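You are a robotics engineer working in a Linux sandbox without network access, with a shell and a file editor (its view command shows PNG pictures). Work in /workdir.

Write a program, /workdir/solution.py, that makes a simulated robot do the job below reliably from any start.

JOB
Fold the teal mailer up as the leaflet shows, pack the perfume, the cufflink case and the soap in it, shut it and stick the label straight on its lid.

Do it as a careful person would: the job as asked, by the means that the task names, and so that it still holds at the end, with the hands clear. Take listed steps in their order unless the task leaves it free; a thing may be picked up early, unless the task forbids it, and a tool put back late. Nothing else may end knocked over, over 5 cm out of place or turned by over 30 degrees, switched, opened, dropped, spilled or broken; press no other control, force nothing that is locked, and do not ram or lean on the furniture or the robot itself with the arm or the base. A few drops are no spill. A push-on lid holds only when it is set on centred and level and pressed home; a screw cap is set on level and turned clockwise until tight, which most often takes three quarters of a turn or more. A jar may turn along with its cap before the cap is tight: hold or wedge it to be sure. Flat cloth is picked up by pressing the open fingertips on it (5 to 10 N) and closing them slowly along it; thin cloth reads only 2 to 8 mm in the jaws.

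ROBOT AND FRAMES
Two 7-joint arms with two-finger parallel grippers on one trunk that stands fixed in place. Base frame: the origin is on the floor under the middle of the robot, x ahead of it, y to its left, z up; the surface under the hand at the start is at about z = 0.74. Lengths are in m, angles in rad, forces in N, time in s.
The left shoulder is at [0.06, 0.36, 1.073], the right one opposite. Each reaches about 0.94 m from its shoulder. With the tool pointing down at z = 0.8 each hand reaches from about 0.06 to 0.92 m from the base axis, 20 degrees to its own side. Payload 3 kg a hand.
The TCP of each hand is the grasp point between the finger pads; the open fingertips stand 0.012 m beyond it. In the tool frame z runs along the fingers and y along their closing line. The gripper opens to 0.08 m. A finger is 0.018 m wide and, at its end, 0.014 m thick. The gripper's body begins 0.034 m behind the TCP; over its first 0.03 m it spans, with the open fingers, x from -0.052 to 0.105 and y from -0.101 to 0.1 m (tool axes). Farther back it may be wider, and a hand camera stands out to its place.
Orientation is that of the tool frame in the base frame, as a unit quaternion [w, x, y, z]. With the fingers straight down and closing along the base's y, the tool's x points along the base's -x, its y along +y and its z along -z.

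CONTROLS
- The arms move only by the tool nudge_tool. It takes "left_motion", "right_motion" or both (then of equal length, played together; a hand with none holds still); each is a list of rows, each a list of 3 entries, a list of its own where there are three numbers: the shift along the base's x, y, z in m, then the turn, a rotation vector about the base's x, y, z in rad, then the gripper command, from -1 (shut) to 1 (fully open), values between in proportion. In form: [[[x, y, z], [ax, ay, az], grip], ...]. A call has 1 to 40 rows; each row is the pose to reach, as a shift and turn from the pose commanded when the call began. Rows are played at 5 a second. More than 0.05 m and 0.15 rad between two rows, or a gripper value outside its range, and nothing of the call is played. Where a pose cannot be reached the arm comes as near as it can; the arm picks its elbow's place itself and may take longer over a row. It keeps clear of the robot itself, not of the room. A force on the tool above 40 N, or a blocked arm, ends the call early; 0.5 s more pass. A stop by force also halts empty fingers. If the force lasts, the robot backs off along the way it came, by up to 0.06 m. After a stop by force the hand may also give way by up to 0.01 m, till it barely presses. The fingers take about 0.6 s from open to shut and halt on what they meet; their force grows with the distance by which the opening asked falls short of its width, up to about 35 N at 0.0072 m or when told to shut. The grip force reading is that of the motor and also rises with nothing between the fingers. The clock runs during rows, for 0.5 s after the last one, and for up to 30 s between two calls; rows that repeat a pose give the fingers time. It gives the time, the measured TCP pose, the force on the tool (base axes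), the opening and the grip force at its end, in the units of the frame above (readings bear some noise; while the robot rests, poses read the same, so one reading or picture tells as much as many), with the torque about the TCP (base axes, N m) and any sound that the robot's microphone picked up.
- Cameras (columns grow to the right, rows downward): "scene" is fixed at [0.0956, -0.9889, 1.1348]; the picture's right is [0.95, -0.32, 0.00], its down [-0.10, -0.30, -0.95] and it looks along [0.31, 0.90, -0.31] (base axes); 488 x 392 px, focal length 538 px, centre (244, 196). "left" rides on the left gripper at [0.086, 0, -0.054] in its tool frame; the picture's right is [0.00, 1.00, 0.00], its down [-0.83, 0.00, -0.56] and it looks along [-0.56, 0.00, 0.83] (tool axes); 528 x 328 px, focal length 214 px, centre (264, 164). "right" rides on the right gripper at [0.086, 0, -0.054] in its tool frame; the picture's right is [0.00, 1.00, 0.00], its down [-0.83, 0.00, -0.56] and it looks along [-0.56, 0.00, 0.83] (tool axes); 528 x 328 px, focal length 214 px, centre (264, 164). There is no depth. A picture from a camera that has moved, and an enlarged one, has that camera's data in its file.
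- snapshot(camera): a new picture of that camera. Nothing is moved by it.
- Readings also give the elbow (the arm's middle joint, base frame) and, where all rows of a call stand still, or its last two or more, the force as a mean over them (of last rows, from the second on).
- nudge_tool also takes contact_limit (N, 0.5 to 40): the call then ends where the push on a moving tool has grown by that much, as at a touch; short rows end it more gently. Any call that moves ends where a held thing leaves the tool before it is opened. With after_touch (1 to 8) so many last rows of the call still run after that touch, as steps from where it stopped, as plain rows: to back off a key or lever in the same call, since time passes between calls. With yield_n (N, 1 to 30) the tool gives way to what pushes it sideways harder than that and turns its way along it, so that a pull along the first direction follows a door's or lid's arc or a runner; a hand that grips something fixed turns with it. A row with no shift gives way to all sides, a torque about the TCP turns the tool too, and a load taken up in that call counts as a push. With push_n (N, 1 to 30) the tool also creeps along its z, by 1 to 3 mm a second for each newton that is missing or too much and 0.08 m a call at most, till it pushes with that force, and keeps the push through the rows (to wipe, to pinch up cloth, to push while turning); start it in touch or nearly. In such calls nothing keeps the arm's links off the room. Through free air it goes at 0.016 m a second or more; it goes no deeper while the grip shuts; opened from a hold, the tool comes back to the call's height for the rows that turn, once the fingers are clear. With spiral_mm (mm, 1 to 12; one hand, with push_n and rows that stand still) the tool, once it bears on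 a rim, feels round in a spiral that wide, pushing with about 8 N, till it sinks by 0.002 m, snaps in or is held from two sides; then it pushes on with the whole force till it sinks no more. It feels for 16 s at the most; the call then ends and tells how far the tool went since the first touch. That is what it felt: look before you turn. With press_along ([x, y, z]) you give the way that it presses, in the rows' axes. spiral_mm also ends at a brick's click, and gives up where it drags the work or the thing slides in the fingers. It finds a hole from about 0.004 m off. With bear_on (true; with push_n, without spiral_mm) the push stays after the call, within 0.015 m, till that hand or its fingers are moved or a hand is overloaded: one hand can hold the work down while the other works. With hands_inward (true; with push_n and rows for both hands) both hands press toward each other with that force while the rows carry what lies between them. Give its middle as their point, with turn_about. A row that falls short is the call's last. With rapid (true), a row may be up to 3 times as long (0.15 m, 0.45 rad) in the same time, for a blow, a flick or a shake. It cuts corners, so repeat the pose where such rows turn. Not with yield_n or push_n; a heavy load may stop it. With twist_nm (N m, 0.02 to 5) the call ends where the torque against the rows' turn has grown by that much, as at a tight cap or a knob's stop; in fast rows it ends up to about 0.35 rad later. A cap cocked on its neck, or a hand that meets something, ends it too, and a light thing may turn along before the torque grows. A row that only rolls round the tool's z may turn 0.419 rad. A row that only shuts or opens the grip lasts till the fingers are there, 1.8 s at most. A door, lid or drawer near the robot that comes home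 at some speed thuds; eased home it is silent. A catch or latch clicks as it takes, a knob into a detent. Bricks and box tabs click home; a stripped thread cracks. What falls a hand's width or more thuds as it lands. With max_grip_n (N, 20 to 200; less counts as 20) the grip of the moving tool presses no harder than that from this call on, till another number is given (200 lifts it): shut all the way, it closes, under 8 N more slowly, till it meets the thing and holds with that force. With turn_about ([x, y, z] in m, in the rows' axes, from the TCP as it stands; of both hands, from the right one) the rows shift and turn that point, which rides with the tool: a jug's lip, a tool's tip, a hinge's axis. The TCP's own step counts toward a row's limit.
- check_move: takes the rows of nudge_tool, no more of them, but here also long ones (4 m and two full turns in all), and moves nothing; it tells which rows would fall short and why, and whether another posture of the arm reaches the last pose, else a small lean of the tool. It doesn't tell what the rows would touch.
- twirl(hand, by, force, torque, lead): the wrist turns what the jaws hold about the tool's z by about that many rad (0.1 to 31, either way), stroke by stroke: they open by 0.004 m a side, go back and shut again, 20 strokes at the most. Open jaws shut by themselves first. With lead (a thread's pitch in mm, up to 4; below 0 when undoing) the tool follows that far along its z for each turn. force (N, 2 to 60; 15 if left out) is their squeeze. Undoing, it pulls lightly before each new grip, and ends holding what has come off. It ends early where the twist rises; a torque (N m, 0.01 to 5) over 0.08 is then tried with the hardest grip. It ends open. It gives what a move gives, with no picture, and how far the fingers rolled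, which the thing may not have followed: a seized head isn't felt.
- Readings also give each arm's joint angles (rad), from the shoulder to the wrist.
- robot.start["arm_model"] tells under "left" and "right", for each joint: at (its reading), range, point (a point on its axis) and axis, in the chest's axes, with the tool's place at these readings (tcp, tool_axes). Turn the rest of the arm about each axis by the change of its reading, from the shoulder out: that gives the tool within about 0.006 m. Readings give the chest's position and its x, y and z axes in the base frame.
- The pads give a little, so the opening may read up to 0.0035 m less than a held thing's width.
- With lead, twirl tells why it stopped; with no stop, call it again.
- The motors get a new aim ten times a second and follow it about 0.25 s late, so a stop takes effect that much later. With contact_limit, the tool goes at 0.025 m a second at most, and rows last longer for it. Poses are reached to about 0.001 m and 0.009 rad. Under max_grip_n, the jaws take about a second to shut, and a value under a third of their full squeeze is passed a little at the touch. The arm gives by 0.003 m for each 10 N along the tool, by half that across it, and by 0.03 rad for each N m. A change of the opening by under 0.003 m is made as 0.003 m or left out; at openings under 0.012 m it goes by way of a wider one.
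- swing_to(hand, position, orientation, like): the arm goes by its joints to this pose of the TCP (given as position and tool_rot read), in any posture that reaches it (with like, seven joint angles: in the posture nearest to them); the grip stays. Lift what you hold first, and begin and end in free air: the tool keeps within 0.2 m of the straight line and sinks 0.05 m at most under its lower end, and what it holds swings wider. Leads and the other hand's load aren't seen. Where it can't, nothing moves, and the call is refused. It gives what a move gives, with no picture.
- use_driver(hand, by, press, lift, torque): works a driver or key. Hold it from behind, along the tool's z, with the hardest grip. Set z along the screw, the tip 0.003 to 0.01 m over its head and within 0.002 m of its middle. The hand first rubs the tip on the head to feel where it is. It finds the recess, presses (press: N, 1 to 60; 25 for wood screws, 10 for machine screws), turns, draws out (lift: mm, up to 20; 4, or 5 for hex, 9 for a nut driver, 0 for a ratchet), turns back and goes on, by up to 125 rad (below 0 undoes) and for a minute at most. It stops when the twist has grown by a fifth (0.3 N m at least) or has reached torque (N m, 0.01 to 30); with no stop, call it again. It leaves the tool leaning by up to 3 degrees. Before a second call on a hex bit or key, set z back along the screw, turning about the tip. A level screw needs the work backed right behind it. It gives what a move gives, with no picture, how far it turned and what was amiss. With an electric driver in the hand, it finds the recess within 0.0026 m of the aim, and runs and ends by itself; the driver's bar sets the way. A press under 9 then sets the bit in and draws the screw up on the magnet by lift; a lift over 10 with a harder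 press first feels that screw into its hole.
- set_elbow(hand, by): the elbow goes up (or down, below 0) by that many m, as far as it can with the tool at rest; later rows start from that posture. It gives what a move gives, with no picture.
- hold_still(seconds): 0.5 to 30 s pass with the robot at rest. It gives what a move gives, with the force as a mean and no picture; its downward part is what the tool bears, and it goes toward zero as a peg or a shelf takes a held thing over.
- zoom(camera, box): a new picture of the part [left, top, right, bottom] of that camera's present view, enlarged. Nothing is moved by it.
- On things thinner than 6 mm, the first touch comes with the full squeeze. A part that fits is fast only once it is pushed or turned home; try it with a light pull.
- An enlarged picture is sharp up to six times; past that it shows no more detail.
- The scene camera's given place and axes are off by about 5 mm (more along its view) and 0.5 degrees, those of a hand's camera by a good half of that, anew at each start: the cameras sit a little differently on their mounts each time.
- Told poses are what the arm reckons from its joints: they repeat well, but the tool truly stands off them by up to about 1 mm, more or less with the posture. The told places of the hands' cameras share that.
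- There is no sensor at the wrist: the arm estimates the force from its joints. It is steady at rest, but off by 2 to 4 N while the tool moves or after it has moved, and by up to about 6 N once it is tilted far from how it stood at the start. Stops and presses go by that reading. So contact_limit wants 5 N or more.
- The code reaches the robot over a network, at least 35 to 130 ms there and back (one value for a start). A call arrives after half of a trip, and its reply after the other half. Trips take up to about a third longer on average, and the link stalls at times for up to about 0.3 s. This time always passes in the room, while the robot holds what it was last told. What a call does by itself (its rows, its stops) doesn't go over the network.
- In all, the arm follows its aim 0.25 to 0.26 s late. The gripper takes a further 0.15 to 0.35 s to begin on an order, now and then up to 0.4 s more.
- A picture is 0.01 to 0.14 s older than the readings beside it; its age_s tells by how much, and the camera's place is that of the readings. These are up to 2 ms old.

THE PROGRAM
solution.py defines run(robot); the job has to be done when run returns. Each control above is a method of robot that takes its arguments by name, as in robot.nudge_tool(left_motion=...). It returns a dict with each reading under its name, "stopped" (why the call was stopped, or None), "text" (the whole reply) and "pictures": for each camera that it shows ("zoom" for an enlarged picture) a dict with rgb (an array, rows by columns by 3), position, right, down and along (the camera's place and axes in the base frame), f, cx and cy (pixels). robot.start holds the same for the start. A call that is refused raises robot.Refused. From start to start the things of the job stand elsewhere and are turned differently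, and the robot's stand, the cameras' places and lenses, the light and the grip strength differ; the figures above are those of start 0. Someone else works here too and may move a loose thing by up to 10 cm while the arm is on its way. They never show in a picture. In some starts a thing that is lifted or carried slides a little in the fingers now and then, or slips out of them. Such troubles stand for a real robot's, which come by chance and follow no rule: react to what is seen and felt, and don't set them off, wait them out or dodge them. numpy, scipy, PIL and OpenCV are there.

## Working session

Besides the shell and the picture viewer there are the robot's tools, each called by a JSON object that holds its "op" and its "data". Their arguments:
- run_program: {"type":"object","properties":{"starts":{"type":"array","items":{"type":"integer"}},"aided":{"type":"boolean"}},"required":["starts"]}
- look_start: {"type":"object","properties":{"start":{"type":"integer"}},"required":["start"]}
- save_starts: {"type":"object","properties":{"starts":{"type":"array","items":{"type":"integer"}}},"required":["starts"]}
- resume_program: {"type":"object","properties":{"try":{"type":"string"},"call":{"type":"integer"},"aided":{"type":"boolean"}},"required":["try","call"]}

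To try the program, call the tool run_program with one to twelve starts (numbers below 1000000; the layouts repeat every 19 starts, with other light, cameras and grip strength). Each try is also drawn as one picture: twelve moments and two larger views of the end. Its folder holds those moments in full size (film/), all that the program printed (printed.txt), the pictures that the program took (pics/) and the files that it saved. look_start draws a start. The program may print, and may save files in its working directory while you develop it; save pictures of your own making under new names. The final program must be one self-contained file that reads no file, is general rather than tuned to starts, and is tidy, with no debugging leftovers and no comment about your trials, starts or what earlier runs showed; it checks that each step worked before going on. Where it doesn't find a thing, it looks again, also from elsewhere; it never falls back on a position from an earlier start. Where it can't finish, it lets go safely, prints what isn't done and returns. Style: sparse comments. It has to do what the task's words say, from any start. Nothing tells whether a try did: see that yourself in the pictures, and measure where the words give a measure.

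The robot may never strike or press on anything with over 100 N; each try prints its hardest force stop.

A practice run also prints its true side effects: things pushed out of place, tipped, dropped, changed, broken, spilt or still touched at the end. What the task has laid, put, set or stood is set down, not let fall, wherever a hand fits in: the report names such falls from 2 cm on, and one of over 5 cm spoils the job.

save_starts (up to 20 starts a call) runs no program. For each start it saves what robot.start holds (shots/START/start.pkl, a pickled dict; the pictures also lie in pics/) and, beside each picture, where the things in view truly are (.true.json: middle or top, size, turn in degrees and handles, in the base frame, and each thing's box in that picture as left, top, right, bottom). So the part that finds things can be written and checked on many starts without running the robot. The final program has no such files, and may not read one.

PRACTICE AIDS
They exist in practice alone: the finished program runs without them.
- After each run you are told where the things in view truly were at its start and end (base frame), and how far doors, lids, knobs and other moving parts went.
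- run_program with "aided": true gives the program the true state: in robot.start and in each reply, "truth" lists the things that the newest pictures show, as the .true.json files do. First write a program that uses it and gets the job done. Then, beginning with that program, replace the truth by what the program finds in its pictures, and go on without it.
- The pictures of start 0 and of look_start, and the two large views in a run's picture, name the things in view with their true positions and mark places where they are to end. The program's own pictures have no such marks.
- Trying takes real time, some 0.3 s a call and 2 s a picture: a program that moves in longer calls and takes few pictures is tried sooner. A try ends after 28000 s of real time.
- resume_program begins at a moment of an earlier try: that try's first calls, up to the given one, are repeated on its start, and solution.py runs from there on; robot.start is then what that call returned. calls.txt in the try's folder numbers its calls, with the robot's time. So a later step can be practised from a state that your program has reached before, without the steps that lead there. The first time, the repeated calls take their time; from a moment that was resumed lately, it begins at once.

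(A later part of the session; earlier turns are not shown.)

```bash
cd /workdir && cat src/e_steps.py; cat build; cat dev/hooks.py
```

```text
def roles(F):
    """The hand that works at the frame's +x, and the one that holds."""
    return HANDS[::-F.side]


def ready(F, hand):
    """Clear of the mailer, with all of it in the camera's view."""
    return F.facing(SIDE[hand]).pose((170, -40, 200), down(-25, 5, -25), 80)


def peek(F, hand, shut):
    """A second view: from the front for the walls that the first shows edge-on, or from low down for the lid."""
    if shut:
        return F.facing(SIDE[hand]).pose((160, -30, 115), down(-10, 35, -10), 80)
    return F.facing(SIDE[hand]).pose((85, -65, 205), down(-80), 80)


def landing(q, depth):
    return [q.up(z) for z in (28, 12, 5, 2.5, 1, 0, -1, -3, -6) if z > -depth] + [q.up(-depth)]


def shove(arms, a, b, spread):
    """Both hands press on the blank and slide it; the line between them goes from a to b (x, y, yaw)."""
    arms.go({h: shove_pose(h, a, spread).up(70) for h in HANDS})
    for hand in HANDS:
        arms.unwind(hand, 0.3)
        arms.prepare(hand, [shove_pose(hand, line, spread) for line in (a, b)], alone=False)
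    arms.move({h: landing(shove_pose(h, a, spread), 2) for h in HANDS})
    sunk = {h: arms.measured(h).p[2] - shove_pose(h, a, spread).p[2] - 2 for h in HANDS}
    n = int((np.hypot(*(b - a)[:2]) + spread * np.radians(abs(b - a)[2])) / 8) + 3
    way = np.cumsum([0] + [min(4, i + 1, 2 * (n - i)) for i in range(n)])
    arms.move({h: [shove_pose(h, a + (b - a) * t, spread).up(sunk[h]) for t in way / way[-1]] for h in HANDS})
    arms.move({h: [arms.aim[h].up(6), arms.aim[h].up(80)] for h in HANDS})


def shove_pose(hand, line, spread):
    F = Frame(place(line, SIDE[hand]).world((spread, 0, 0)), -90, SIDE[hand])
    return F.pose((0, 0, 2.5), down(0, 12, 90), 0, (0, -13.5, 0))


def feel_edge(arms, hand, at, edge):
    """Sets a finger on the table outside a flap and slides it up to the edge; gives that and the table's height."""
    arms.move({hand: landing(at(edge + 9, 0), 1.5)})
    floor = arms.measured(hand).p[2] - at(0, 0).p[2] + 0.5
    arms.move({hand: [at(edge + d, floor) for d in (9, 9, 4.5, 1, -1, -2.5, -4)]})
    return reached(arms, hand, at), floor


def reached(arms, hand, at):
    return (arms.measured(hand).p - at(0, 0).p) @ (at(1, 0).p - at(0, 0).p)


def pry(at, hinge, edge, floor, top, easing=0.02):
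    """The finger's flat side bears on the flap's edge and carries it up by friction."""
    radius = lambda a: edge - hinge - 3.6 + easing * a
    return [at(hinge + radius(a) * cosd(a), floor + radius(a) * sind(a))
            for a in (0, 3, 8, 15, 24, 34, 46, 58, 70, 80, 90, 96) if a <= top]


def lift_back(arms, F, back=0):
    """Pries up a wing of the lid, pinches it and gives the back wall its first fold by it; the wing is left flat."""
    work, hold = roles(F)
    at = lambda x, z: F.pose((x, 190, z), down(-90), 0, (0, 13.6, 0))
    grip = lambda a, b, r=32, w=0: F.pose(rot("x", a) @ (79.5 + r * cosd(b), 138, r * sind(b)) + (0, 59, 1.5),
                                          rot("x", a) @ down(-90, 90 - b), w)
    weight = F.pose((-70, -45, CARD), down(-90), 80)
    reach = [grip(back, 55 - back, r, w) for r, w in ((85, 64), (60, 64), (44, 60), (42, 40), (40, 20), (32, 20), (32, 0), (32, 0))]
    swing = [grip(a, b) for a, b in ((8, 55), (20, 50), (35, 40), (50, 28), (65, 15), (80, 0), (92, -15), (102, -15)) if a > back]
    leave = [grip(80, 0), grip(55, 8), grip(55, 8, 32, 36), grip(55, 10, 80, 36),
             F.pose((190, 70, 170), down(-20, 35, 15), 36)]
    arms.go({work: at(140, 70 + 2 * back), hold: weight.up(60)})
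    arms.unwind(hold)
    arms.prepare(work, reach + swing + leave)
    arms.move({hold: landing(weight, 8)})
    if back < 6:
        arms.move({work: pry(at, 80, *feel_edge(arms, work, at, 131.3), 80) + [at(100, 58), at(125, 66)]})
    arms.move({work: reach}, 15)
    arms.move({work: swing + swing[-1:] * 6}, 15)
    arms.move({work: leave}, 25)
    arms.move({hold: [weight, weight.up(40)]})


def fold_front(arms, F):
    """Pries the front wall up twice, gets under it and folds it well past upright."""
    work, hold = roles(F)
    at = lambda r, z, x=22, lean=0: F.pose((x, -r, z), down(0, lean), 0, (0, -13.6, 0))
    over = lambda a: at(crease + 47 * cosd(a), 47 * sind(a) + 2, 72, 25)
    weight, crease = F.pose((-92, 31, CARD), down(110), 80), 59
    arms.go({work: at(128, 70), hold: [weight.shifted(F.R @ (-40, -60, 170)), weight.up(50)]})
    arms.unwind(hold, 0.12)
    arms.prepare(work, [at(128, 0), over(90), over(154), ready(F, work)])
    arms.move({hold: landing(weight, 8)})
    edge, floor = feel_edge(arms, work, at, 119.5)
    arms.move({work: pry(at, 59, edge + 0.2, floor, 34, -0.11)})
    arms.move({work: [at(120, 22), at(126, 10), at(126, 3)] + [at(edge + d, floor) for d in (5, 0, -1.5, -3, -4.5)]})
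    crease = reached(arms, work, at) - 58.5
    arms.move({work: [at(crease + 59 * cosd(a) - inward, 59 * sind(a) - 8)
                      for a, inward in ((12, 4), (18, 4), (26, 4), (36, 3), (48, 2), (58, 0))]})
    arms.move({work: [at(112, 36), at(124, 22, 45), at(124, 12, 72), at(121, 8, 72)]})
    arms.move({work: [at(crease + 59 * cosd(a), 59 * sind(a) - 11, 72, max(0, a - 40) / 2) for a in (22, 35, 48, 62, 76, 90)]
               + [over(a) for a in (104, 118, 130, 140, 148)] + [over(154)] * 28}, 12)
    arms.move({work: [over(a) for a in (140, 120, 100, 85)] + [at(crease + 14, 50, 72, 18), at(80, 85, 72, 6), at(80, 125, 80)]}, 20)
    arms.move({hold: [weight, weight.up(50), weight.shifted(F.R @ (-40, -60, 170))]})


def behind_wall(F, rows):
    """Poses from the wall's angle, the distance from its crease, x, the hand's lean and that lean's azimuth."""
    return [F.pose((x, 59 + r * cosd(a) + 14 * sind(a), r * sind(a) - 14 * cosd(a)), down(180 + toward, lean, toward))
            for a, r, x, lean, toward in rows]


def fold_back(arms, F):
    """Folds the back wall well past upright, so that it stays up."""
    work, hold = roles(F)
    weight = F.pose((-203, 0, CARD), down(180), 76)
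    swing = behind_wall(F, ((35, 110, 170, 66, 0), (33, 110, 95, 74, 0), (45, 108, 83, 78, 0), (60, 100, 83, 78, 3),
                            (75, 90, 82, 75, 14), (90, 78, 80, 70, 28), (105, 67, 76, 63, 40), (120, 56, 70, 50, 45),
                            (132, 52, 64, 40, 45), (143, 50, 62, 35, 45), (151, 50, 60, 31, 45), (158, 50, 58, 28, 45)))
    arms.go({hold: weight.up(60), work: F.pose((230, 60, 130), down(180, 40))})
    arms.unwind(hold)
    arms.prepare(work, swing)
    arms.move({hold: landing(weight, 8), work: swing[0]})
    arms.move({work: swing[1:] + swing[-1:] * 25}, 15)
    arms.move({work: swing[-2:4:-1] + behind_wall(F, ((72, 80, 110, 68, 20), (70, 90, 190, 60, 10)))}, 25)
    arms.move({hold: [weight, weight.up(80)], work: F.pose((230, 40, 150), down(180, 40))})


def wall_grip(F):
    return F.pose((-52, -59, 42), down(180, 36, 180))


def pinch_wall(arms, F, to):
    """Takes the front wall between the fingers, tows the mailer to another frame and holds it down there."""
    hold, grip = roles(F)[1], wall_grip(F)
    arms.go({hold: grip.jaws(36).up(70)})
    arms.unwind(hold, 0.2)
    arms.move({hold: [grip.jaws(36).up(z) for z in (35, 18, 0, 0)] + [grip] * 5})
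    arms.move({hold: [wall_grip(to).up(z) for z in (0, 0, -1.5, -3)], roles(F)[0]: ready(to, roles(F)[0])}, 18)


def free_wall(arms, F):
    hold = roles(F)[1]
    grip = arms.aim[hold].up(3)
    arms.move({hold: [grip, grip.jaws(36), grip.jaws(36).shifted(F.R @ (-20, -5, 40)), grip.jaws(36).shifted(F.R @ (-30, -5, 75))]})


def fold_ears(arms, F):
    """A corner of the shut fingers swings each ear half in; then the open ones push both well past square."""
    work = roles(F)[0]
    for end, toward in ((1, -7), (-1, 3)):
        swing = [F.pose((88 + 46 * cosd(a), 2 + end * (60 - 46 * sind(a)), 38), down(toward, 46, toward), 0, (-8, 13.6 * end, 0))
                 for a in (-48, -24, 0, 20, 40, 58, 73)]
        arms.go({work: F.pose((153, 110 * end, 100), down(0, 43, 10))})
        arms.prepare(work, swing)
        arms.move({work: [swing[0].shifted(F.R @ (13, 0, 30)), swing[0]]})
        arms.move({work: swing[1:] + swing[-1:] * 3}, 12)
        arms.move({work: [swing[4], swing[4].shifted(F.R @ (32, 0, 45))]}, 20)
    at = lambda x, w, z=25: F.pose((x, 2, z), down(180, 60), w)
    arms.go({work: at(160, 80, 75)})
    arms.prepare(work, [at(64, 44)])
    arms.move({work: [at(140, 80), at(112, 80), at(92, 46)] + [at(64, 44)] * 9 + [at(92, 44)]}, 12)
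    arms.move({work: [at(135, 44), at(170, 44, 85)]})


def inner_point(a, b, r, off=1.5):
    """A point of the inner wall, with the outer wall raised by a and the inner one by b."""
    top = a + max(0.14 * (b - a), 0.75 * (b - a) - 55)
    return (90.7 + 61.3 * cosd(a) + 6.5 * cosd(top) + r * cosd(b) + off * sind(b), -2,
            1.5 + 61.3 * sind(a) + 6.5 * sind(top) + r * sind(b) - off * cosd(b))


def curl_side(arms, F):
    """Pries the inner wall up, pinches it and folds the outer wall by it."""
    work = roles(F)[0]
    at = lambda x, z: F.pose((x, -2, z), down(-90), 0, (0, 13.6, 0))
    grip = lambda a, b, r, w: F.pose(inner_point(a, b, r, 0), down(-90, 90 - b), w)
    lift = ([grip(0, 54, 85, 48), grip(0, 54, 60, 48), grip(0, 58, 40, 40), grip(0, 58, 40, 20), grip(0, 58, 32, 20)]
            + [grip(a, 58 + 0.46 * a, 32, 0) for a in (0, 8, 20, 32, 44, 56, 68, 80, 88, 93) + (96,) * 9]
            + [grip(60, 88, 32, 0), grip(60, 88, 32, 40), grip(55, 90, 80, 54)])
    arms.go({work: at(226, 70)})
    arms.prepare(work, [at(226, 0)] + lift)
    arms.move({work: pry(at, 155, *feel_edge(arms, work, at, 217.5), 96) + [at(170, 64), at(200, 70)]})
    arms.move({work: lift}, 15)


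def astride(F, z, w, lean=0):
    return F.pose((87.5, -2, z + 9), down(-90, lean, 180), w, (0, 0, -9))


def press_side(arms, F):
    """The jaws keep the two walls together while the palm presses the tabs into their slots."""
    work = roles(F)[0]
    arms.clicks = 0
    for w in (8.9, 9.8, 8.3):
        z = 16
        arms.move({work: [astride(F, 20, 13), astride(F, 18, 13)] + [astride(F, 18, w)] * 3 + [astride(F, z, w)]})
        for lean in (2, 4, 5, 5, 5, 5, 5, 5, 2, 0, 3, 6, 4):
            if arms.clicks < 2:
                z -= np.clip((33 - arms.force(work)[2]) / 3, 0, min(1.5, z - 4))
                arms.move({work: [astride(F, z, w, lean)] * 3})
        arms.move({work: astride(F, 19, w, 2)})
        if arms.clicks >= 2:
            break
    arms.move({work: [astride(F, 19, 24, 2), astride(F, 22, 30)] + [F.pose((62, -2, z), down(-90), 80) for z in (24, 40, 100)]}, 15)


def lock_side(arms, F, back_is_loose):
    """Stands the outer wall up, rolls the inner wall over the ears and presses its tabs home."""
    work, hold = roles(F)
    outer = lambda a, lean, w=54: F.pose((90.7 + 53 * cosd(a) + 1.5 * sind(a), -2, 1.5 + 53 * sind(a) - 1.5 * cosd(a)),
                                         down(-90, lean), w, (0, -w / 2, 0))
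    prop = lambda y, z: F.pose((-57, y, z), down(180, 36, 180), 0, (0, -13.6, 0))
    rise = [outer(34, 48), outer(46, 51), outer(60, 54), outer(74, 56), outer(88, 56), outer(88, 56, 40)]
    roll = []
    # The hand pushes the mailer along a little: an outer wall that leans out jams the inner one on the ears.
    for b, r, lean, push in ((150, 13, 50, 0), (172, 16, 37, 0), (190, 20, 26, 0), (210, 25, 14, 1), (228, 30, 5, 4),
                             (243, 35, 0, 7), (255, 40, 0, 8), (262, 42, 0, 8)):
        w, pushed = (92.6 - inner_point(90, b, r)[0]) / cosd(lean), Frame(F.world((-push, 0, 0)), F.yaw, F.side)
        roll.append(pushed.pose(inner_point(90, b, r), down(-90, lean), w, (0, w / 2, 0)))
    arms.go({work: rise[0].shifted(F.R @ (85, 0, 70))})
    arms.prepare(work, rise + roll)
    arms.move({work: [rise[0].shifted(F.R @ d) for d in ((70, 0, 12), (45, 0, 1))]})
    arms.move({work: rise}, 12)
    arms.move({work: roll[:4]}, 8)
    if np.linalg.norm(arms.force(work)) > 20:
        raise Stopped("the side wall is jammed")
    free_wall(arms, F)
    above = F.pose((-85, -60, 260), down(180, 36, 180))
    if back_is_loose:
        arms.move({hold: [above, prop(180, 265), prop(186, 186)]}, 30)
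        arms.move({hold: [prop(150, 190), prop(110, 200), prop(53.5, 205)]}, 15)
    arms.move({work: roll[4:] + [astride(pushed, 22, 13)]}, 6)
    press_side(arms, pushed)
    if back_is_loose:
        arms.move({hold: [prop(96, 205), prop(108, 270), above], work: ready(F, work)})
    if arms.clicks < 2:
        arms.move({work: [arms.aim[work]] * 150})  # A wall whose tabs have not taken creeps open.


def fold_wing(arms, F):
    """One hand holds the lid by its tuck; the other folds a wing in and squeezes its crease."""
    work, hold = roles(F)
    grip = F.pose((18, 60, 208), down(180, 32, 180))
    at = lambda x, y, w=0: F.pose((x, y, 122), down(180, 85), w, (0, -w / 2, 0))
    swing = [at(124, 86)] + [at(79.5 + r * cosd(a) + 1.5 * sind(a), 60 - r * sind(a) + 1.5 * cosd(a) + 13.5 * (a < 100), w)
                             for a, r, w in ((0, 43, 0), (20, 44, 0), (40, 45, 0), (60, 46, 20), (78, 47, 40), (92, 47, 44),
                                             (108, 35, 44), (124, 36, 36), (140, 37, 27), (152, 37, 20), (160, 37, 15))]
    arms.go({hold: [F.pose((-150, 0, 270), down(180, 30, 180), 50), grip.jaws(50).up(60)], work: at(200, 40).up(40)})
    arms.prepare(work, swing)
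    arms.move({hold: [grip.jaws(50)] + [grip] * 4 + [grip.up(-2)], work: [at(164, 86)] * 5 + swing[:1]})
    arms.move({work: swing[1:8]}, 10)
    arms.move({work: swing[8:] + swing[-1:] * 15}, 6)
    arms.move({work: [at(44, 36, 40), at(60, 26, 50), at(130, 26, 50)]}, 20)
    arms.move({hold: [grip, grip.jaws(50), grip.jaws(50).up(60), F.pose((-150, 0, 270), down(180, 30, 180), 50)],
               work: [arms.aim[work]] * 2 + [at(200, 20, 50).up(40)]})


def shut_lid(arms, F, lid=0):
    """Folds the tuck no further than it must, so that it wedges; one hand steers it in while the other backs the box."""
    work, hold = roles(F)
    roll = lambda a, w, x=60, dz=0: F.pose((x, 60 - 38 * sind(a), 177 + 38 * cosd(a) + dz), rot("x", a) @ down(180, 90), w)
    backing = lambda *p: F.pose(p, down(180, 68), 0, (0, -13.6, 0))
    on_lid = lambda a: F.pose((10, 59 - 108 * sind(a), 62.5 + 108 * cosd(a) + 1.5 * sind(a)), down(180))

    def on_tuck(a, tuck):
        b = a + tuck
        return F.pose((10, 59 - 114.5 * sind(a) - 35 * sind(b) + 1.5 * cosd(b), 62.5 + 114.5 * cosd(a) + 35 * cosd(b) + 1.5 * sind(b)),
                      down(180, min(15, a / 4), -90), 0, (0, 13.5, 0))

    if lid < 15:
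        fold = [roll(0, 50), roll(0, 0)] + [roll(a, 0, dz=-3) for a in range(0, 89, 11)]
        arms.go({hold: on_tuck(0, 84).shifted(F.R @ (-70, 0, 90)), work: [roll(0, 50, 170), roll(0, 50, 125)]})
        arms.prepare(work, fold)
        arms.move({work: fold})
        arms.move({hold: [on_tuck(0, 84).up(z) for z in (30, 8, 0)], work: roll(88, 0)})
        arms.move({work: [roll(88, 12)] * 4 + [roll(88, 12, 60, 4), roll(88, 12, 110, 6), roll(60, 12, 150, 6), backing(140, 70, 130)]})
    else:
        arms.go({hold: on_tuck(min(lid, 48), 65).up(45), work: backing(140, 70, 130)})
    arms.move({work: [backing(110, 78, 70)] + [backing(72, y, 50) for y in (78, 73, 68, 63)]})
    if lid < 58:
        steer = [(lid, 65)] * int(lid >= 15) + [(12, 90), (25, 90), (38, 93), (50, 101), (56, 110), (60, 114), (64, 114), (71, 108)]
        arms.move({hold: [on_tuck(a, tuck) for a, tuck in steer if a >= lid]}, 7)
        arms.move({hold: [arms.aim[hold].shifted(F.R @ d) for d in ((0, -14, 4), (0, -24, 60), (0, -24, 115))] + [on_lid(66).up(70)]})
    arms.move({hold: [on_lid(66).up(20)]}, 12)
    arms.move({hold: [on_lid(a) for a in (66, 75, 84, 88, 89.5, 91)] + [on_lid(92)] * 20}, 5)
    arms.move({hold: arms.aim[hold].up(90), work: [backing(72, 78, 50), backing(150, 78, 120)]}, 15)


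def label_grip(L, x, z, w=0, lean=73, pitch=0):
    """The label's free end between the fingers, which come from its right."""
    return L.pose((x, -35, z), rot("x", pitch) @ down(-90, lean), w)


def take_label(arms, L):
    arms.go({"right": label_grip(L, 60, 190, 34)})
    arms.prepare("right", [label_grip(L, 16, 89)])
    arms.move({"right": [label_grip(L, 50, 110, 34), label_grip(L, 47, 95, 34), label_grip(L, 45, 89, 34)]})
    arms.move({"right": [label_grip(L, 16, 89, w) for w in (34, 28, 22, 16, 12, 0, 0)]}, 8)
    arms.move({"right": label_grip(L, 16, 140)}, 6)
    arms.move({"right": label_grip(L, 16, 170)}, 15)


def show_label(arms, D):
    """Holds the label over the lid, right under the left camera."""
    arms.go({"right": [label_grip(D, 60, 170, 0, 65), label_grip(D, 16, 135, 0, 65)], "left": D.pose((-85, 0, 175), down(0, 36, 180), 80)})
    arms.move({"right": label_grip(D, 16, 112, 0, 65, 5)}, 15)


def lay_label(arms, D):
    """The right hand sets the label's long edge on the lid and lets go once the left one pins it at two points."""
    pin = lambda x, z, lean=26: D.pose((x, 12, 64 + z), down(180, lean, 180), 28, (8, 0, 0))
    held = arms.aim["right"]
    low = held.up(TABLE + 85 - held.p[2] - TIP * held.R[2, 2])
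    arms.go({"left": [arms.aim["left"].shifted(D.R @ (-70, 0, 0)), pin(-160, 110), pin(-80, 60)]})
    arms.move({"right": low}, 5)
    arms.move({"left": [pin(-20, z) for z in (35, 12, 5, 1, -1, -3, -3)]})
    arms.move({"right": [low.jaws(13).shifted(D.R @ (x, 0, z)) for x, z in ((0, 0), (0, 0), (32, 2), (110, 66))]}, 12)
    arms.move({"left": [pin(-20, -3, lean) for lean in (20, 14, 8, 3, 0)] + [pin(-20, 6, 0), pin(-20, 20, 0)]})


def press_label(arms, D):
    on = lambda x, y: D.pose((x, y, 64), down(180))
    arms.go({"left": on(-18, 0).up(30)})
    arms.move({"left": [on(x, y).up(z) for x in (-18, 0, 18) for y in (0, 27, -27) for z in (12, 4, 1, -1.5, -3.5, -5.5, -5.5, -5.5, 8)]})
    arms.move({"left": arms.aim["left"].up(60)})
#!/usr/bin/env python3
"""./build [until] [run unit] -> dev solution.py ; ./build final"""
import sys,glob,pickle,base64,os
os.chdir('/workdir');a=sys.argv[1:]
s=''.join(open(f).read() for f in sorted(glob.glob('src/*.py')))
if a!=['final']:
    r='None'
    if len(a)>1:
        d=glob.glob(f'runs/{a[1]}')[0];b=open(f'{d}/unit{int(a[2]):02d}.pkl','rb').read();r=f'__import__("pickle").loads(__import__("base64").b64decode({base64.b64encode(b)!r}))';print(d,'call',pickle.loads(b)['n'])
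    if os.environ.get('FAULT'):
        f=s[s.index('def shut_lid'):s.index('def label_grip')]
        s+='\n\n'+f.replace('def shut_lid','def _bad_shut').replace('(50, 101), (56, 110), (60, 114), (64, 114), (71, 108)','(50, 93), (56, 95), (60, 97), (64, 97), (69, 97)')+open('dev/fault.py').read()
    s+=f'\n_UNTIL={a[0] if a else 99}\n_RESUME={r}\n'+open('dev/hooks.py').read()
open('solution.py','w').write(s);compile(s,'s','exec')


# ---- dev hooks
import pickle as _pk, sys as _sys, time as _time, traceback as _tb, base64 as _b64
_TN={'front':'front wall','back':'back wall','lid':'lid','tuck':'tuck flap'}
for _h in HANDS:
    for _a,_b in(('front ear','front ear'),('back ear','back ear'),('outer','outer wall'),('top','wall top'),('inner','inner wall'),('wing','lid wing')): _TN[f'{_h} {_a}']=f'{_h} {_b}'
def _ab(n): return ''.join(w[0] for w in n.split()).upper() if n!='lid' else 'LID'
def _v(x,d=0): return ','.join(f'{a:.{d}f}' for a in np.ravel(x))
def _ts(t): return np.r_[np.array(t['centre'])*1000,t['yaw'],t['tilt']]
class _Done(Exception): pass
_CHEAT=False
class _Rec:
    def __init__(s,r):
        s.r=r;s.start=r.start;s.Refused=r.Refused;s.n=_RESUME['n'] if _RESUME else 0;s.f=open('replies.txt','w');s.l=open('log.txt','w');s.T={};s.seen={};s.t=0;s.job=None;s.note(r.start)
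    def log(s,*a): print(*a,file=s.l,flush=True)
    def note(s,o):
        new={t['name'].replace('teal mailer ',''):t for t in o.get('truth',[])};s.T.update(new);out=''
        s.fresh=getattr(s,'fresh') | set(new) if 'fresh' in s.__dict__ else set()
        for n,t in s.T.items():
            v=np.array([t['now']]) if 'now' in t else _ts(t) if 'tilt' in t else None
            if v is not None and np.abs(v-s.seen.get(n,0)).max()>1.6: s.seen[n]=v;out+=f" {_ab(n) if 'now' in t else n.split()[-1]}={_v(v)}"
        return out
    def __getattr__(s,k):
        def f(**kw):
            fr=_sys._getframe(1)
            while fr.f_code.co_name in('play','move','go','visit','views','picture','<listcomp>','g'): fr=fr.f_back
            where=f'{fr.f_code.co_name}+{fr.f_lineno-fr.f_code.co_firstlineno}'
            s.n+=1
            try: o=getattr(s.r,k)(**kw)
            except s.Refused as e: s.log(s.n,where,'!! REFUSED',k,e);raise
            s.f.write(f'== {s.n} {k}\n'+o.get('text','')+'\n');s.f.flush()
            if k=='snapshot':
                _pk.dump((where,kw['camera'],{**{a:b for a,b in s.job.arms.reply.items() if a!='pictures'},**o,'truth':list(s.T.values()),'job':_state(s.job)}),open(f'shot{s.n:03d}.pkl','wb'));d=s.note(o)
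                if d: s.log(s.n,'shot',d)
            else:
                s.t=o['time_s'];x=' | '.join(l[:110] for l in o['text'].split('\n') if not l.startswith(('stops so far','time_s','left_','right_','chest','left joints allow','right joints allow')))
                F=' '.join(f"{h[0]}F={_v(o[h+'_wrist_force'])}" for h in HANDS if np.linalg.norm(o[h+'_wrist_force'])>7)
                s.log(s.n,f'{s.t:.0f}s',where if k=='nudge_tool' else k,F,s.note(o),'!! '+x if x else '')
            return o
        return f
def _state(j):
    r=j.room
    return _pk.loads(_pk.dumps(dict(n=j.robot.n,cams={h:(c.mount,c.wood) for h,c in j.cameras.items()},mailer=j.mailer.state,blocks=[(b.state,b.foot,b.size) for b in j.goods+[j.label]],
        room=r and (r.front,r.left,np.r_[r.leaflet.o[:2],r.leaflet.yaw]),spots={k:s.spot for k,s in j.stages.items()},pinching=j.pinching,aim={h:(q.p,q.R,q.w) for h,q in j.arms.aim.items()})))
def _restore(j,S):
    for h,c in j.cameras.items(): c.mount,c.wood=S['cams'][h]
    j.mailer.state=S['mailer'].copy();j.pinching=S['pinching'];j.arms.aim={h:Pose(*q) for h,q in S['aim'].items()}
    for b,v in zip(j.goods+[j.label],S['blocks']): b.state,b.foot,b.size=v
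    for h,u in (('left',10),('right',13)):
        if S['i']>u: j.mailer.lock(h)
    j.room=Room(*S['room'],j.label)
    if S['spots']:
        _plan(j)
        for k,s in S['spots'].items(): j.stages[k].spot=s
_plan=Job.plan;_U=dict(i=0,depth=0,trail=[]);_Q={}
def _unit(name):
    f=getattr(Job,name)
    def g(j,*a,**kw):
        R=j.robot;top=not _U['depth']
        if top:
            _U['i']+=1
            if _RESUME and _U['i']<_RESUME['i']: return
            if _RESUME and _U['i']==_RESUME['i']:
                _restore(j,_RESUME)
                if _U['i']>13: _U['depth']+=1;j.look();_U['depth']-=1
            if _U['i']>_UNTIL: raise _Done()
            tag=getattr(a[0],'__name__',str(a[0])[:24]) if a else name;_U['tag']=f"{_U['i']}:{tag}"
            R.log(f"#### unit {_U['i']} {tag} call {R.n}");_pk.dump({**_state(j),'i':_U['i']},open(f"unit{_U['i']:02d}.pkl",'wb'))
        _U['depth']+=1;t0=_time.process_time()
        if name=='look': R.fresh=set()
        try: return f(j,*a,**kw)
        finally:
            _U['depth']-=1;T=R.T;m=j.mailer
            if name in('look','survey'):
                s=f"  >{name} {_v(m.state[:3])} share={_Q.get('fit',0):.2f} ov={_Q.get('overlap',0):.2f} cpu={_time.process_time()-t0:.1f}"
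                if 'teal mailer' in T:
                    s+=' err='+_v(wrap(m.state[:3]-_ts(T['teal mailer'])[[0,1,3]]),1)+''.join(f" {_ab(b)}:{m[a]:.0f}/{T[b]['now']:.0f}" for a,b in _TN.items() if b in T and abs(m[a]-T[b]['now'])>5)
                else: s+=''.join(f' {_ab(b)}={m[a]:.0f}' for a,b in _TN.items() if abs(m[a])>3)
                R.log(s)
                if name=='look' and 'teal mailer' in T and _CHEAT:
                    tr=_ts(T['teal mailer'])[[0,1,3]]
                    if np.abs(wrap(m.state[:3]-tr)).max()>3.5: m.state[:3]=tr;R.log('  !! CHEAT pose')
                    for a,b in _TN.items():
                        if b in R.fresh and abs(m[a]-T[b]['now'])>14: m[a]=T[b]['now'];R.log('  !! CHEAT',a)
            if name=='survey' and j.room: R.log('  room',j.room.front,j.room.left,_v(_state(j)['room'][2]),f"cal={_Q['calibrate']:.2f} lines={_Q['table_lines']:.2f}",*[_v(c.mount,1) for c in j.cameras.values()])
            if name=='plan': R.log('  spots',*[f'{k}:{_v(s.spot[:2])}({s.cost(s.spot[None,:2])[0]:.0f})' for k,s in j.stages.items()],f'cpu={_time.process_time()-t0:.1f}')
            if name=='find':
                b=a[0];R.log(f"  >find {b.name} {_v(b.state) if b.state is not None else ''} match={_Q['search']:.2f} share={_Q.get('fit',0):.2f}",_v(wrap(b.state-_ts(T[b.name])[[0,1,3]],180),1) if b.name in T and b.state is not None else '')
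    setattr(Job,name,g)
for _n in('survey','plan','clear_space','look','fold','lock','retry','stick','find'): _unit(_n)
def _spy(name):
    f=globals()[name]
    def g(*a,**kw):
        o=f(*a,**kw)
        if name=='fit' and isinstance(a[0],HeldLabel) and abs(a[1][2]-_U['R'].job.mailer.state[2])<1 and _U.setdefault('k',0)!=_U['R'].n: _U['k']=_U['R'].n;_U['R'].log('  >held',_v(o[0],1),f'{o[1]:.2f}')
        _Q[name]=o[0]/o[1] if name=='overlap' else o[-1] if isinstance(o,tuple) else o;return o
    globals()[name]=g
for _n in('fit','overlap','search','calibrate','table_lines'): _spy(_n)
_run,_init=run,Job.__init__
def _init2(j,robot): _init(j,robot);robot.job=j
Job.__init__=_init2
def run(robot):
    R=_U['R']=_Rec(robot)
    def init(s,*a): R.log('  !!',type(s).__name__,str(a[0])[:70])
    Trouble.__init__=init
    try: _run(R)
    except _Done: pass
    except Exception: R.log(_tb.format_exc());print(_tb.format_exc()[-300:])
    print(_U.get('tag'),f't={R.t:.0f}')
```

```bash
cd /workdir && sed -n 95,152p runs/095_start148/calls.txt | awk '{printf "%s:%s:%s  ", $1,$2,substr($4,1,3)} END{print ""}'; ls runs/095_start148/pics | grep png | tr '\n' ' '; cat > /tmp/mont.py <<'E'
import sys
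from PIL import Image, ImageDraw
d=sys.argv[1];fs=sys.argv[2:]
ims=[Image.open(f'{d}/{f}.png').convert('RGB') for f in fs]
W,H=528,328;n=3
M=Image.new('RGB',(W*n,H*((len(ims)+n-1)//n)))
for i,(im,f) in enumerate(zip(ims,fs)):
    im=im.resize((W,H));ImageDraw.Draw(im).text((4,4),f,fill='yellow');M.paste(im,(W*(i%n),H*(i//n)))
M.save('/tmp/m.png')
E
python3 /tmp/mont.py runs/095_start148/pics 128_left 142_left 144_left 161_left 163_left 174_left
```

```text
95:191.9:nud  96:193.9:nud  97:197.5:nud  98:199.1:nud  99:204.1:nud  100:204.2:sna  101:204.3:sna  102:206.7:nud  103:206.8:sna  104:209.2:nud  105:211.6:nud  106:211.7:sna  107:214.1:nud  108:217.1:nud  109:219.0:swi  110:222.3:nud  111:224.5:nud  112:225.5:nud  113:225.6:sna  114:228.0:nud  115:228.1:sna  116:230.5:nud  117:232.6:nud  118:233.8:nud  119:237.4:nud  120:239.0:nud  121:240.6:nud  122:241.8:nud  123:245.4:nud  124:247.0:nud  125:252.4:nud  126:257.8:nud  127:259.3:nud  128:264.5:nud  129:264.6:sna  130:267.0:nud  131:267.1:sna  132:269.6:nud  133:272.3:nud  134:274.9:nud  135:276.9:nud  136:280.3:nud  137:289.5:nud  138:291.5:nud  139:294.1:nud  140:294.2:sna  141:296.6:nud  142:296.7:sna  143:299.1:nud  144:302.4:nud  145:304.8:swi  146:306.0:nud  147:309.5:nud  148:312.0:nud  149:314.0:nud  150:318.2:nud  151:320.8:nud  152:323.9:nud  
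000_left.png 000_right.png 000_scene.png 002_left.png 003_right.png 006_left.png 007_right.png 009_left.png 010_right.png 014_right.png 018_left.png 022_left.png 034_left.png 037_left.png 041_left.png 053_left.png 055_left.png 058_left.png 059_right.png 068_left.png 069_right.png 086_left.png 087_right.png 108_left.png 109_right.png 111_left.png 116_right.png 128_left.png 129_right.png 131_left.png 134_right.png 142_left.png 144_left.png 161_left.png 163_left.png 174_left.png 176_left.png 197_left.png 198_right.png 201_left.png 204_right.png 210_left.png 213_left.png 228_left.png 229_right.png 231_left.png 235_right.png 241_left.png 243_left.png 259_left.png 260_right.png 262_left.png 265_right.png 271_left.png 274_left.png 289_left.png 290_right.png 292_left.png 295_right.png 302_left.png 304_left.png 319_left.png 320_right.png 322_left.png 325_right.png 
```

View /tmp/m.png

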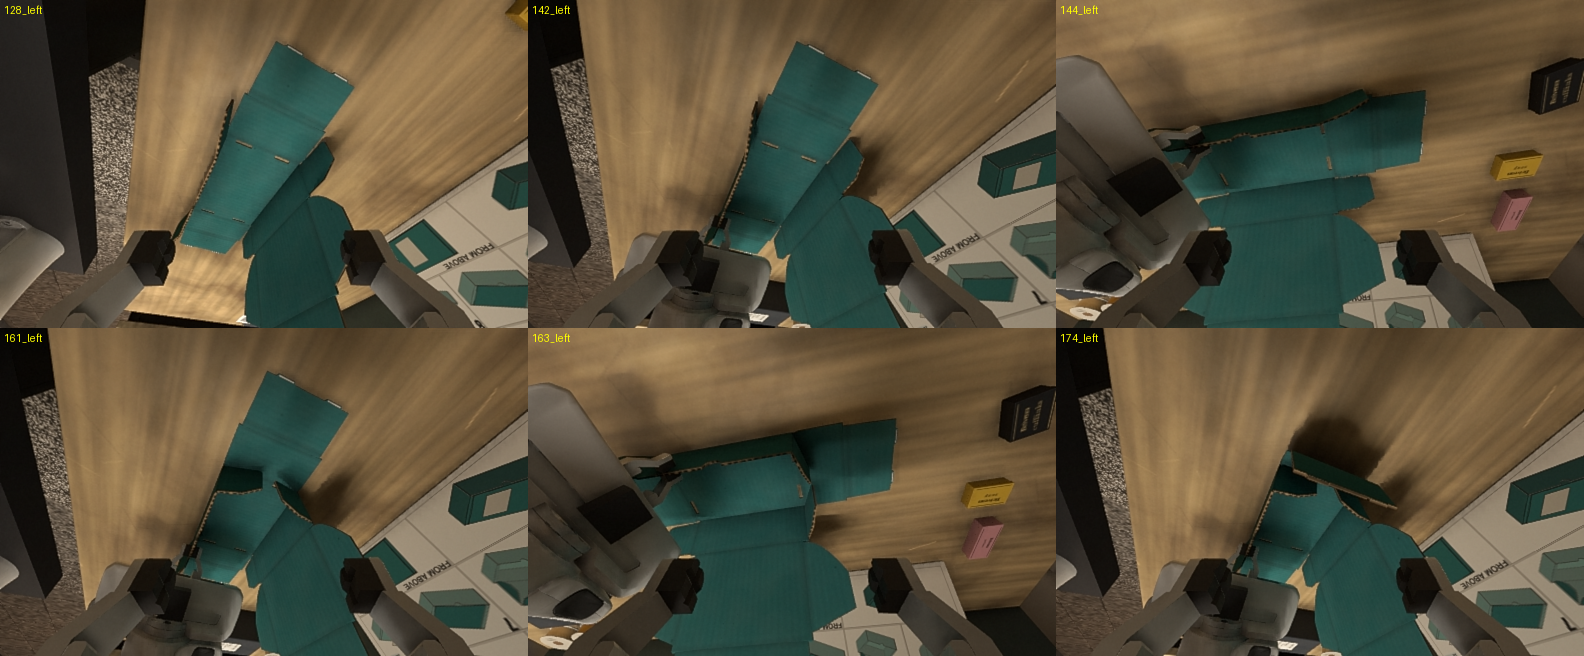

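```bash
cd /workdir && ./build 10 && cat src/d_arms.py
```

```text
class Chain:
    """Kinematics of one arm."""

    def __init__(self, start, hand):
        self.hand, m = hand, start["arm_model"][hand]
        C, c = np.array(start["chest axes"]).T, np.array(start["chest position"])
        self.at, self.range = np.array(m["at"]), np.array(m["range"])
        self.point, self.axis = (np.array(m["point"]) @ C.T + c) * 1000, unit(np.array(m["axis"]) @ C.T)
        self.tcp, self.R = (C @ m["tcp"] + c) * 1000, C @ np.array(m["tool_axes"]).T

    def forward(self, q):
        """The tool's pose, its Jacobian and the joints' places."""
        R, t, points, axes = np.eye(3), np.zeros(3), [], []
        for p, a, Q in zip(self.point, self.axis, Rot.from_rotvec(self.axis * (q - self.at)[:, None]).as_matrix()):
            points.append(R @ p + t)
            axes.append(R @ a)
            t, R = t + R @ (p - Q @ p), R @ Q
        pose = Pose(R @ self.tcp + t, R @ self.R)
        return pose, np.vstack([np.cross(axes, pose.p - points).T / 300, np.transpose(axes)]), points

    def follow(self, q, goal, steps=2):
        for _ in range(steps):
            pose, J, _ = self.forward(q)
            error = np.r_[(goal.p - pose.p) / 300, Rot.from_matrix(goal.R @ pose.R.T).as_rotvec()]
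            q = q + J.T @ np.linalg.solve(J @ J.T + 1e-3 * np.eye(6), error)
        return q

    def easy(self, goal):
        """The joint angles for a pose with the elbow up and a little out, which keeps the forearms apart."""
        q = self.at
        for pose in route(self.hand, Pose(self.tcp, self.R), goal) + [goal] * 6:
            q = self.follow(q + (q[2] - ELBOW_OUT) * np.array((0.7, 0, -0.7, 0, 0, 0, 0)), pose)
        return q

    def margin(self, q):
        return np.minimum(q - self.range[:, 0], self.range[:, 1] - q)

    def balls(self, q):
        """Middles of balls that stand for the wrist, forearm and elbow, and for the shoulder."""
        pose, J, points = self.forward(q)
        inward, back = SIDE[self.hand] * J[3:, 5], unit(points[3] - points[4])
        forearm = points[4] + np.array([(85, 0), (85, 60), (55, 130), (0, 220), (30, 390)]) @ (inward, back)
        elbow, shoulder = points[3] + np.outer((-55, 55), J[3:, 3]), points[0] + np.outer((-80, 0, 80), J[3:, 1])
        return np.vstack([forearm, elbow, pose.p - 230 * pose.R[:, 2]]), shoulder

    def trace(self, q, path):
        """The joint angles along a path, as the arm would pick them."""
        return np.array([q := self.follow(q, pose) for pose in spaced([[self.forward(q)[0]] + path])[0]])

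    def postures(self, q):
        """Other joint angles that leave the tool where it is."""
        pose = self.forward(q)[0]
        for sign in (1, -1):
            x, way = q, None
            for _ in range(5):
                v = np.linalg.svd(self.forward(x)[1])[2][-1]
                way = v * (sign if way is None else np.sign(v @ way))
                x = self.follow(x + 0.35 * way, pose, 3)
                yield x


def spaced(paths, step=40):
    """Cuts paths that are played together into rows, leaving out their first poses."""
    n = max(map(len, paths))
    paths, rows = [p + p[-1:] * (n - len(p)) for p in paths], [[] for _ in paths]
    for i in range(n - 1):
        k = int(max((p[i].gap(p[i + 1]) / (step, 0.14)).max() for p in paths) - 1e-6) + 1
        for p, out in zip(paths, rows):
            out += [p[i].toward(p[i + 1], (j + 1) / k) for j in range(k)]
    return rows


def lean_and_roll(A, B):
    lean = Rot.align_vectors([B[:, 2]], [A[:, 2]])[0]
    return lean.as_rotvec(), np.degrees(Rot.from_matrix((lean.as_matrix() @ A).T @ B).as_rotvec()[2])


def route(hand, a, b):
    """Poses from a to b that lean the tool directly and roll it the way that does not wind up the wrist."""
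    lean, roll = lean_and_roll(a.R, b.R)
    slack = down(180 + 60 * SIDE[hand])
    unwound = lean_and_roll(slack, b.R)[1] - lean_and_roll(slack, a.R)[1]
    roll = unwound + wrap(roll - unwound)
    n = int(max(np.linalg.norm(b.p - a.p) / 39, np.hypot(np.linalg.norm(lean), np.radians(roll)) / 0.135)) + 1
    return [Pose(a.p + (b.p - a.p) * t, Rot.from_rotvec(lean * t).as_matrix() @ a.R @ rot("z", roll * t), b.w)
            for t in np.arange(1, n + 1) / n]


class Sketch:
    """Stands in for the arms and notes where a step would take the hands."""

    def __init__(self, aim):
        self.aim, self.poses, self.clicks = aim, [], 0

    def measured(self, hand):
        return self.aim[hand]

    def force(self, hand):
        return np.zeros(3)

    def move(self, paths, step=40, **options):
        lists = [[self.aim[h]] + (p if isinstance(p, list) else [p]) for h, p in paths.items()]
        self.play(dict(zip(paths, spaced(lists, step))), **options)

    def go(self, goals, **options):
        """Through free air by way of the given poses."""
        lists = {h: p if isinstance(p, list) else [p] for h, p in goals.items()}
        self.move({h: sum((route(h, a, b) for a, b in zip([self.aim[h]] + p, p)), []) for h, p in lists.items()}, **options)

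    def play(self, rows, **options):
        for hand, poses in rows.items():
            self.poses += poses
            self.aim[hand] = poses[-1]

    def prepare(self, hand, path, alone=True):
        pass

    def unwind(self, hand, leeway=0.7):
        pass


class Arms(Sketch):
    def __init__(self, robot):
        self.robot, self.reply, self.carrying = robot, robot.start, False
        self.chain = {h: Chain(robot.start, h) for h in HANDS}
        super().__init__({h: self.measured(h) for h in HANDS})

    def measured(self, hand):
        w, x, y, z = self.reply[hand + "_tool_rot"]
        return Pose(np.array(self.reply[hand + "_position"]) * 1000, Rot.from_quat([x, y, z, w]).as_matrix(),
                    np.clip(self.reply[hand + "_width"] * 1000, 0, 80))

    def force(self, hand):
        return np.array(self.reply[hand + "_wrist_force"])

    def motion(self, hand, poses):
        a = self.aim[hand]
        return [[((q.p - a.p) / 1000).tolist(), Rot.from_matrix(q.R @ a.R.T).as_rotvec().tolist(),
                 float(np.clip(q.w / 40 - 1, -1, 1))] for q in poses]

    def play(self, rows, **options):
        while any(rows.values()):
            part = {h: poses[:40] for h, poses in rows.items()}
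            try:
                self.reply = self.robot.nudge_tool(**{h + "_motion": self.motion(h, p) for h, p in part.items()}, **options)
            except self.robot.Refused as refusal:
                raise Stopped(str(refusal)) from None
            text = self.reply["text"]
            short = [1000 * float(m) + 200 * float(rad) for m, rad in re.findall(r"short by ([\d.]+) m and ([\d.]+) rad", text)]
            why = self.reply["stopped"] or "out of reach" * (max(short, default=0) > 15)
            row = int((re.findall(r"stopped in row (\d+)", text) or [41])[0])
            self.clicks += " ".join(re.findall(r"heard: (.*)", text)).count("click")
            self.aim.update({h: poses[:row][-1] for h, poses in part.items()})
            for h in HANDS:
                now = self.measured(h).jaws(self.aim[h].w)
                if why or short or now.gap(self.aim[h])[0] > max(1.3, np.linalg.norm(self.force(h))):
                    self.aim[h] = now
            if why and "left the tool" not in why:
                raise (Cramped if short or "robot's body" in why else Stopped)(why)
            if why and self.carrying:
                self.carrying = False
                raise Stopped(why)
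            rows = {h: poses[max(1, row - 1):] for h, poses in rows.items()}

    def visit(self, poses):
        """Takes the hands to poses in the open, keeping their height until they are nearly there."""
        poses = {h: self.uncramped(h, q) for h, q in poses.items()}
        try:
            self.go({h: [self.aloft(h, q), q] for h, q in poses.items()})
        except Cramped:
            for hand, pose in poses.items():
                self.swing(hand, pose)
            self.go(poses)
        for hand in poses:
            self.unwind(hand)

    def aloft(self, hand, q):
        return q.up(max(0, min(self.aim[hand].p[2], TABLE + 210) - q.p[2]))

    def joints(self, hand):
        return np.array(self.reply[hand + "_joint angles"])

    def prepare(self, hand, path, alone=True):
        """In free air, takes a posture from which the path stays inside the joints' ranges and clear of the robot."""
        chain, now = self.chain[hand], self.joints(hand)
        other = [self.chain[h].balls(self.joints(h))[0] for h in HANDS if h != hand and alone]

        def gap(q):
            forearm, shoulder = chain.balls(q)
            return np.linalg.norm(forearm[:, None] - np.vstack([shoulder, *other]), axis=-1).min() - 110

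        def worth(q):
            Q = chain.trace(q, path)
            room = min(0.5, np.delete(chain.margin(Q), 3, 1).min())
            tight = max(0, 45 - min(map(gap, Q[::-4])))
            return room - 0.1 * np.abs(Q[:, 4]).max() - 0.05 * np.linalg.norm(q - now) - tight / 120

        stay = worth(now)
        best = max(chain.easy(self.aim[hand]), *chain.postures(now), key=worth) if stay < 0.3 else now
        if best is not now and worth(best) > stay + 0.08:
            self.swing(hand, self.aim[hand], best)

    def unwind(self, hand, leeway=0.7):
        q = self.joints(hand)
        if not -leeway < q[2] - ELBOW_OUT < 0.7 or abs(q[4]) > 1.7:
            self.swing(hand, self.aim[hand])

    def swing(self, hand, pose, joints=None):
        x, y, z, w = Rot.from_matrix(pose.R).as_quat().tolist()
        like = (self.chain[hand].easy(pose) if joints is None else joints).tolist()
        with suppress(self.robot.Refused):
            self.reply = self.robot.swing_to(hand=hand, position=(pose.p / 1000).tolist(), orientation=[w, x, y, z], like=like)
            self.aim[hand] = (self.measured(hand) if self.reply["stopped"] else pose).jaws(self.aim[hand].w)

    def uncramped(self, hand, q):
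        """The pose, moved away from the shoulder if the elbow cannot fold that far."""
        out = (q.p - 207 * q.R[:, 2] - self.chain[hand].point[0]) * (1, 1, 0)
        return q.shifted(unit(out) * max(0, 315 - np.linalg.norm(out)))
```

{"op": "run_program", "data": {"starts": [148], "aided": true}}

```text
start 148: the program ran to its end; ended at 349 s after 167 calls; force stops 0; side effects: none; picture: runs/096_start148/film.png
truly, at the start (base frame, m): teal mailer middle [0.372, -0.081, 0.741], turned -110.0 degrees; perfume middle [0.607, 0.147, 0.751], turned -85.0 degrees; teal mailer inside top [0.376, -0.082, 0.743], turned -110.0 degrees; cufflink case middle [0.476, 0.359, 0.75], turned -166.0 degrees; soap middle [0.422, 0.212, 0.749], turned 13.0 degrees; label middle [0.619, -0.403, 0.815], turned -89.0 degrees; teal mailer right lid wing middle [0.505, -0.238, 0.741], turned to 0.0 degrees (shut 90.0, open 0.0); teal mailer tuck flap middle [0.618, -0.17, 0.741], turned to -0.0 degrees (shut 90.0, open 0.0); teal mailer lid middle [0.539, -0.141, 0.741], turned to -0.0 degrees (shut 90.0, open 0.0); label feeder middle [0.66, -0.402, 0.777], turned -89.0 degrees; teal mailer right back ear middle [0.416, -0.218, 0.741], turned to 0.0 degrees (shut 90.0, open 0.0); teal mailer left inner wall middle [0.436, 0.097, 0.741], turned to 0.0 degrees (shut 90.0, open 0.0); teal mailer back wall middle [0.456, -0.111, 0.741], turned to -0.0 degrees (shut 90.0, open 0.0); teal mailer left wall top middle [0.425, 0.065, 0.741], turned to 0.0 degrees (shut 90.0, open 0.0); teal mailer left outer wall middle [0.413, 0.033, 0.741], turned to -0.0 degrees (shut 90.0, open 0.0); teal mailer left lid wing middle [0.574, -0.046, 0.741], turned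 to 0.0 degrees (shut 90.0, open 0.0)
truly, at the end (base frame, m): teal mailer middle [0.508, -0.012, 0.741], turned -92.0 degrees; perfume middle [0.688, 0.37, 0.751], turned 0.0 degrees; teal mailer inside top [0.512, -0.012, 0.743], turned -92.0 degrees; cufflink case middle [0.476, 0.359, 0.75], turned -166.0 degrees; soap middle [0.588, 0.35, 0.749], turned -89.0 degrees; label middle [0.619, -0.403, 0.815], turned -89.0 degrees; teal mailer right lid wing middle [0.561, -0.116, 0.861], turned to -0.0 degrees (shut 90.0, open 0.0); teal mailer left lid wing middle [0.566, 0.088, 0.861], turned to 1.8 degrees (shut 90.0, open 0.0); teal mailer left wall top middle [0.51, 0.076, 0.803], turned to 79.0 degrees (shut 90.0, open 0.0); teal mailer tuck flap middle [0.56, -0.014, 0.944], turned to 1.1 degrees (shut 90.0, open 0.0); teal mailer right front ear middle [0.44, -0.123, 0.77], turned to -10.3 degrees (shut 90.0, open 0.0); teal mailer left front ear middle [0.476, 0.076, 0.772], turned to 89.5 degrees (shut 90.0, open 0.0); teal mailer left outer wall middle [0.51, 0.079, 0.772], turned to 89.6 degrees (shut 90.0, open 0.0); teal mailer left inner wall middle [0.51, 0.072, 0.774], turned to 100.2 degrees (shut 90.0, open 0.0); teal mailer lid middle [0.564, -0.014, 0.86], turned to 1.5 degrees (shut 90.0, open 0.0); teal mailer right back ear middle [0.565, -0.127, 0.771], turned to -5.6 degrees (shut 90.0, open 0.0)
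truly, parts that move: teal mailer right lid wing turns from 90 (shut) to 0 (open) degrees: 0 at the start, 0 to 0 on the way, -0 at the end; teal mailer tuck flap turns from 90 (shut) to 0 (open) degrees: -0 at the start, -0 to 1.1 on the way, 1.1 at the end; teal mailer lid turns from 90 (shut) to 0 (open) degrees: -0 at the start, -0.7 to 1.5 on the way, 1.5 at the end; teal mailer right back ear turns from 90 (shut) to 0 (open) degrees: 0 at the start, -18.6 to 0 on the way, -5.6 at the end; teal mailer left inner wall turns from 90 (shut) to 0 (open) degrees: 0 at the start, 0 to 126.7 on the way, 100.2 at the end; teal mailer back wall turns from 90 (shut) to 0 (open) degrees: -0 at the start, -0 to 144.5 on the way, 90.7 at the end; teal mailer left wall top turns from 90 (shut) to 0 (open) degrees: 0 at the start, 0 to 80.3 on the way, 79 at the end; teal mailer left outer wall turns from 90 (shut) to 0 (open) degrees: -0 at the start, -0 to 90.5 on the way, 89.6 at the end
10:left t=348
```

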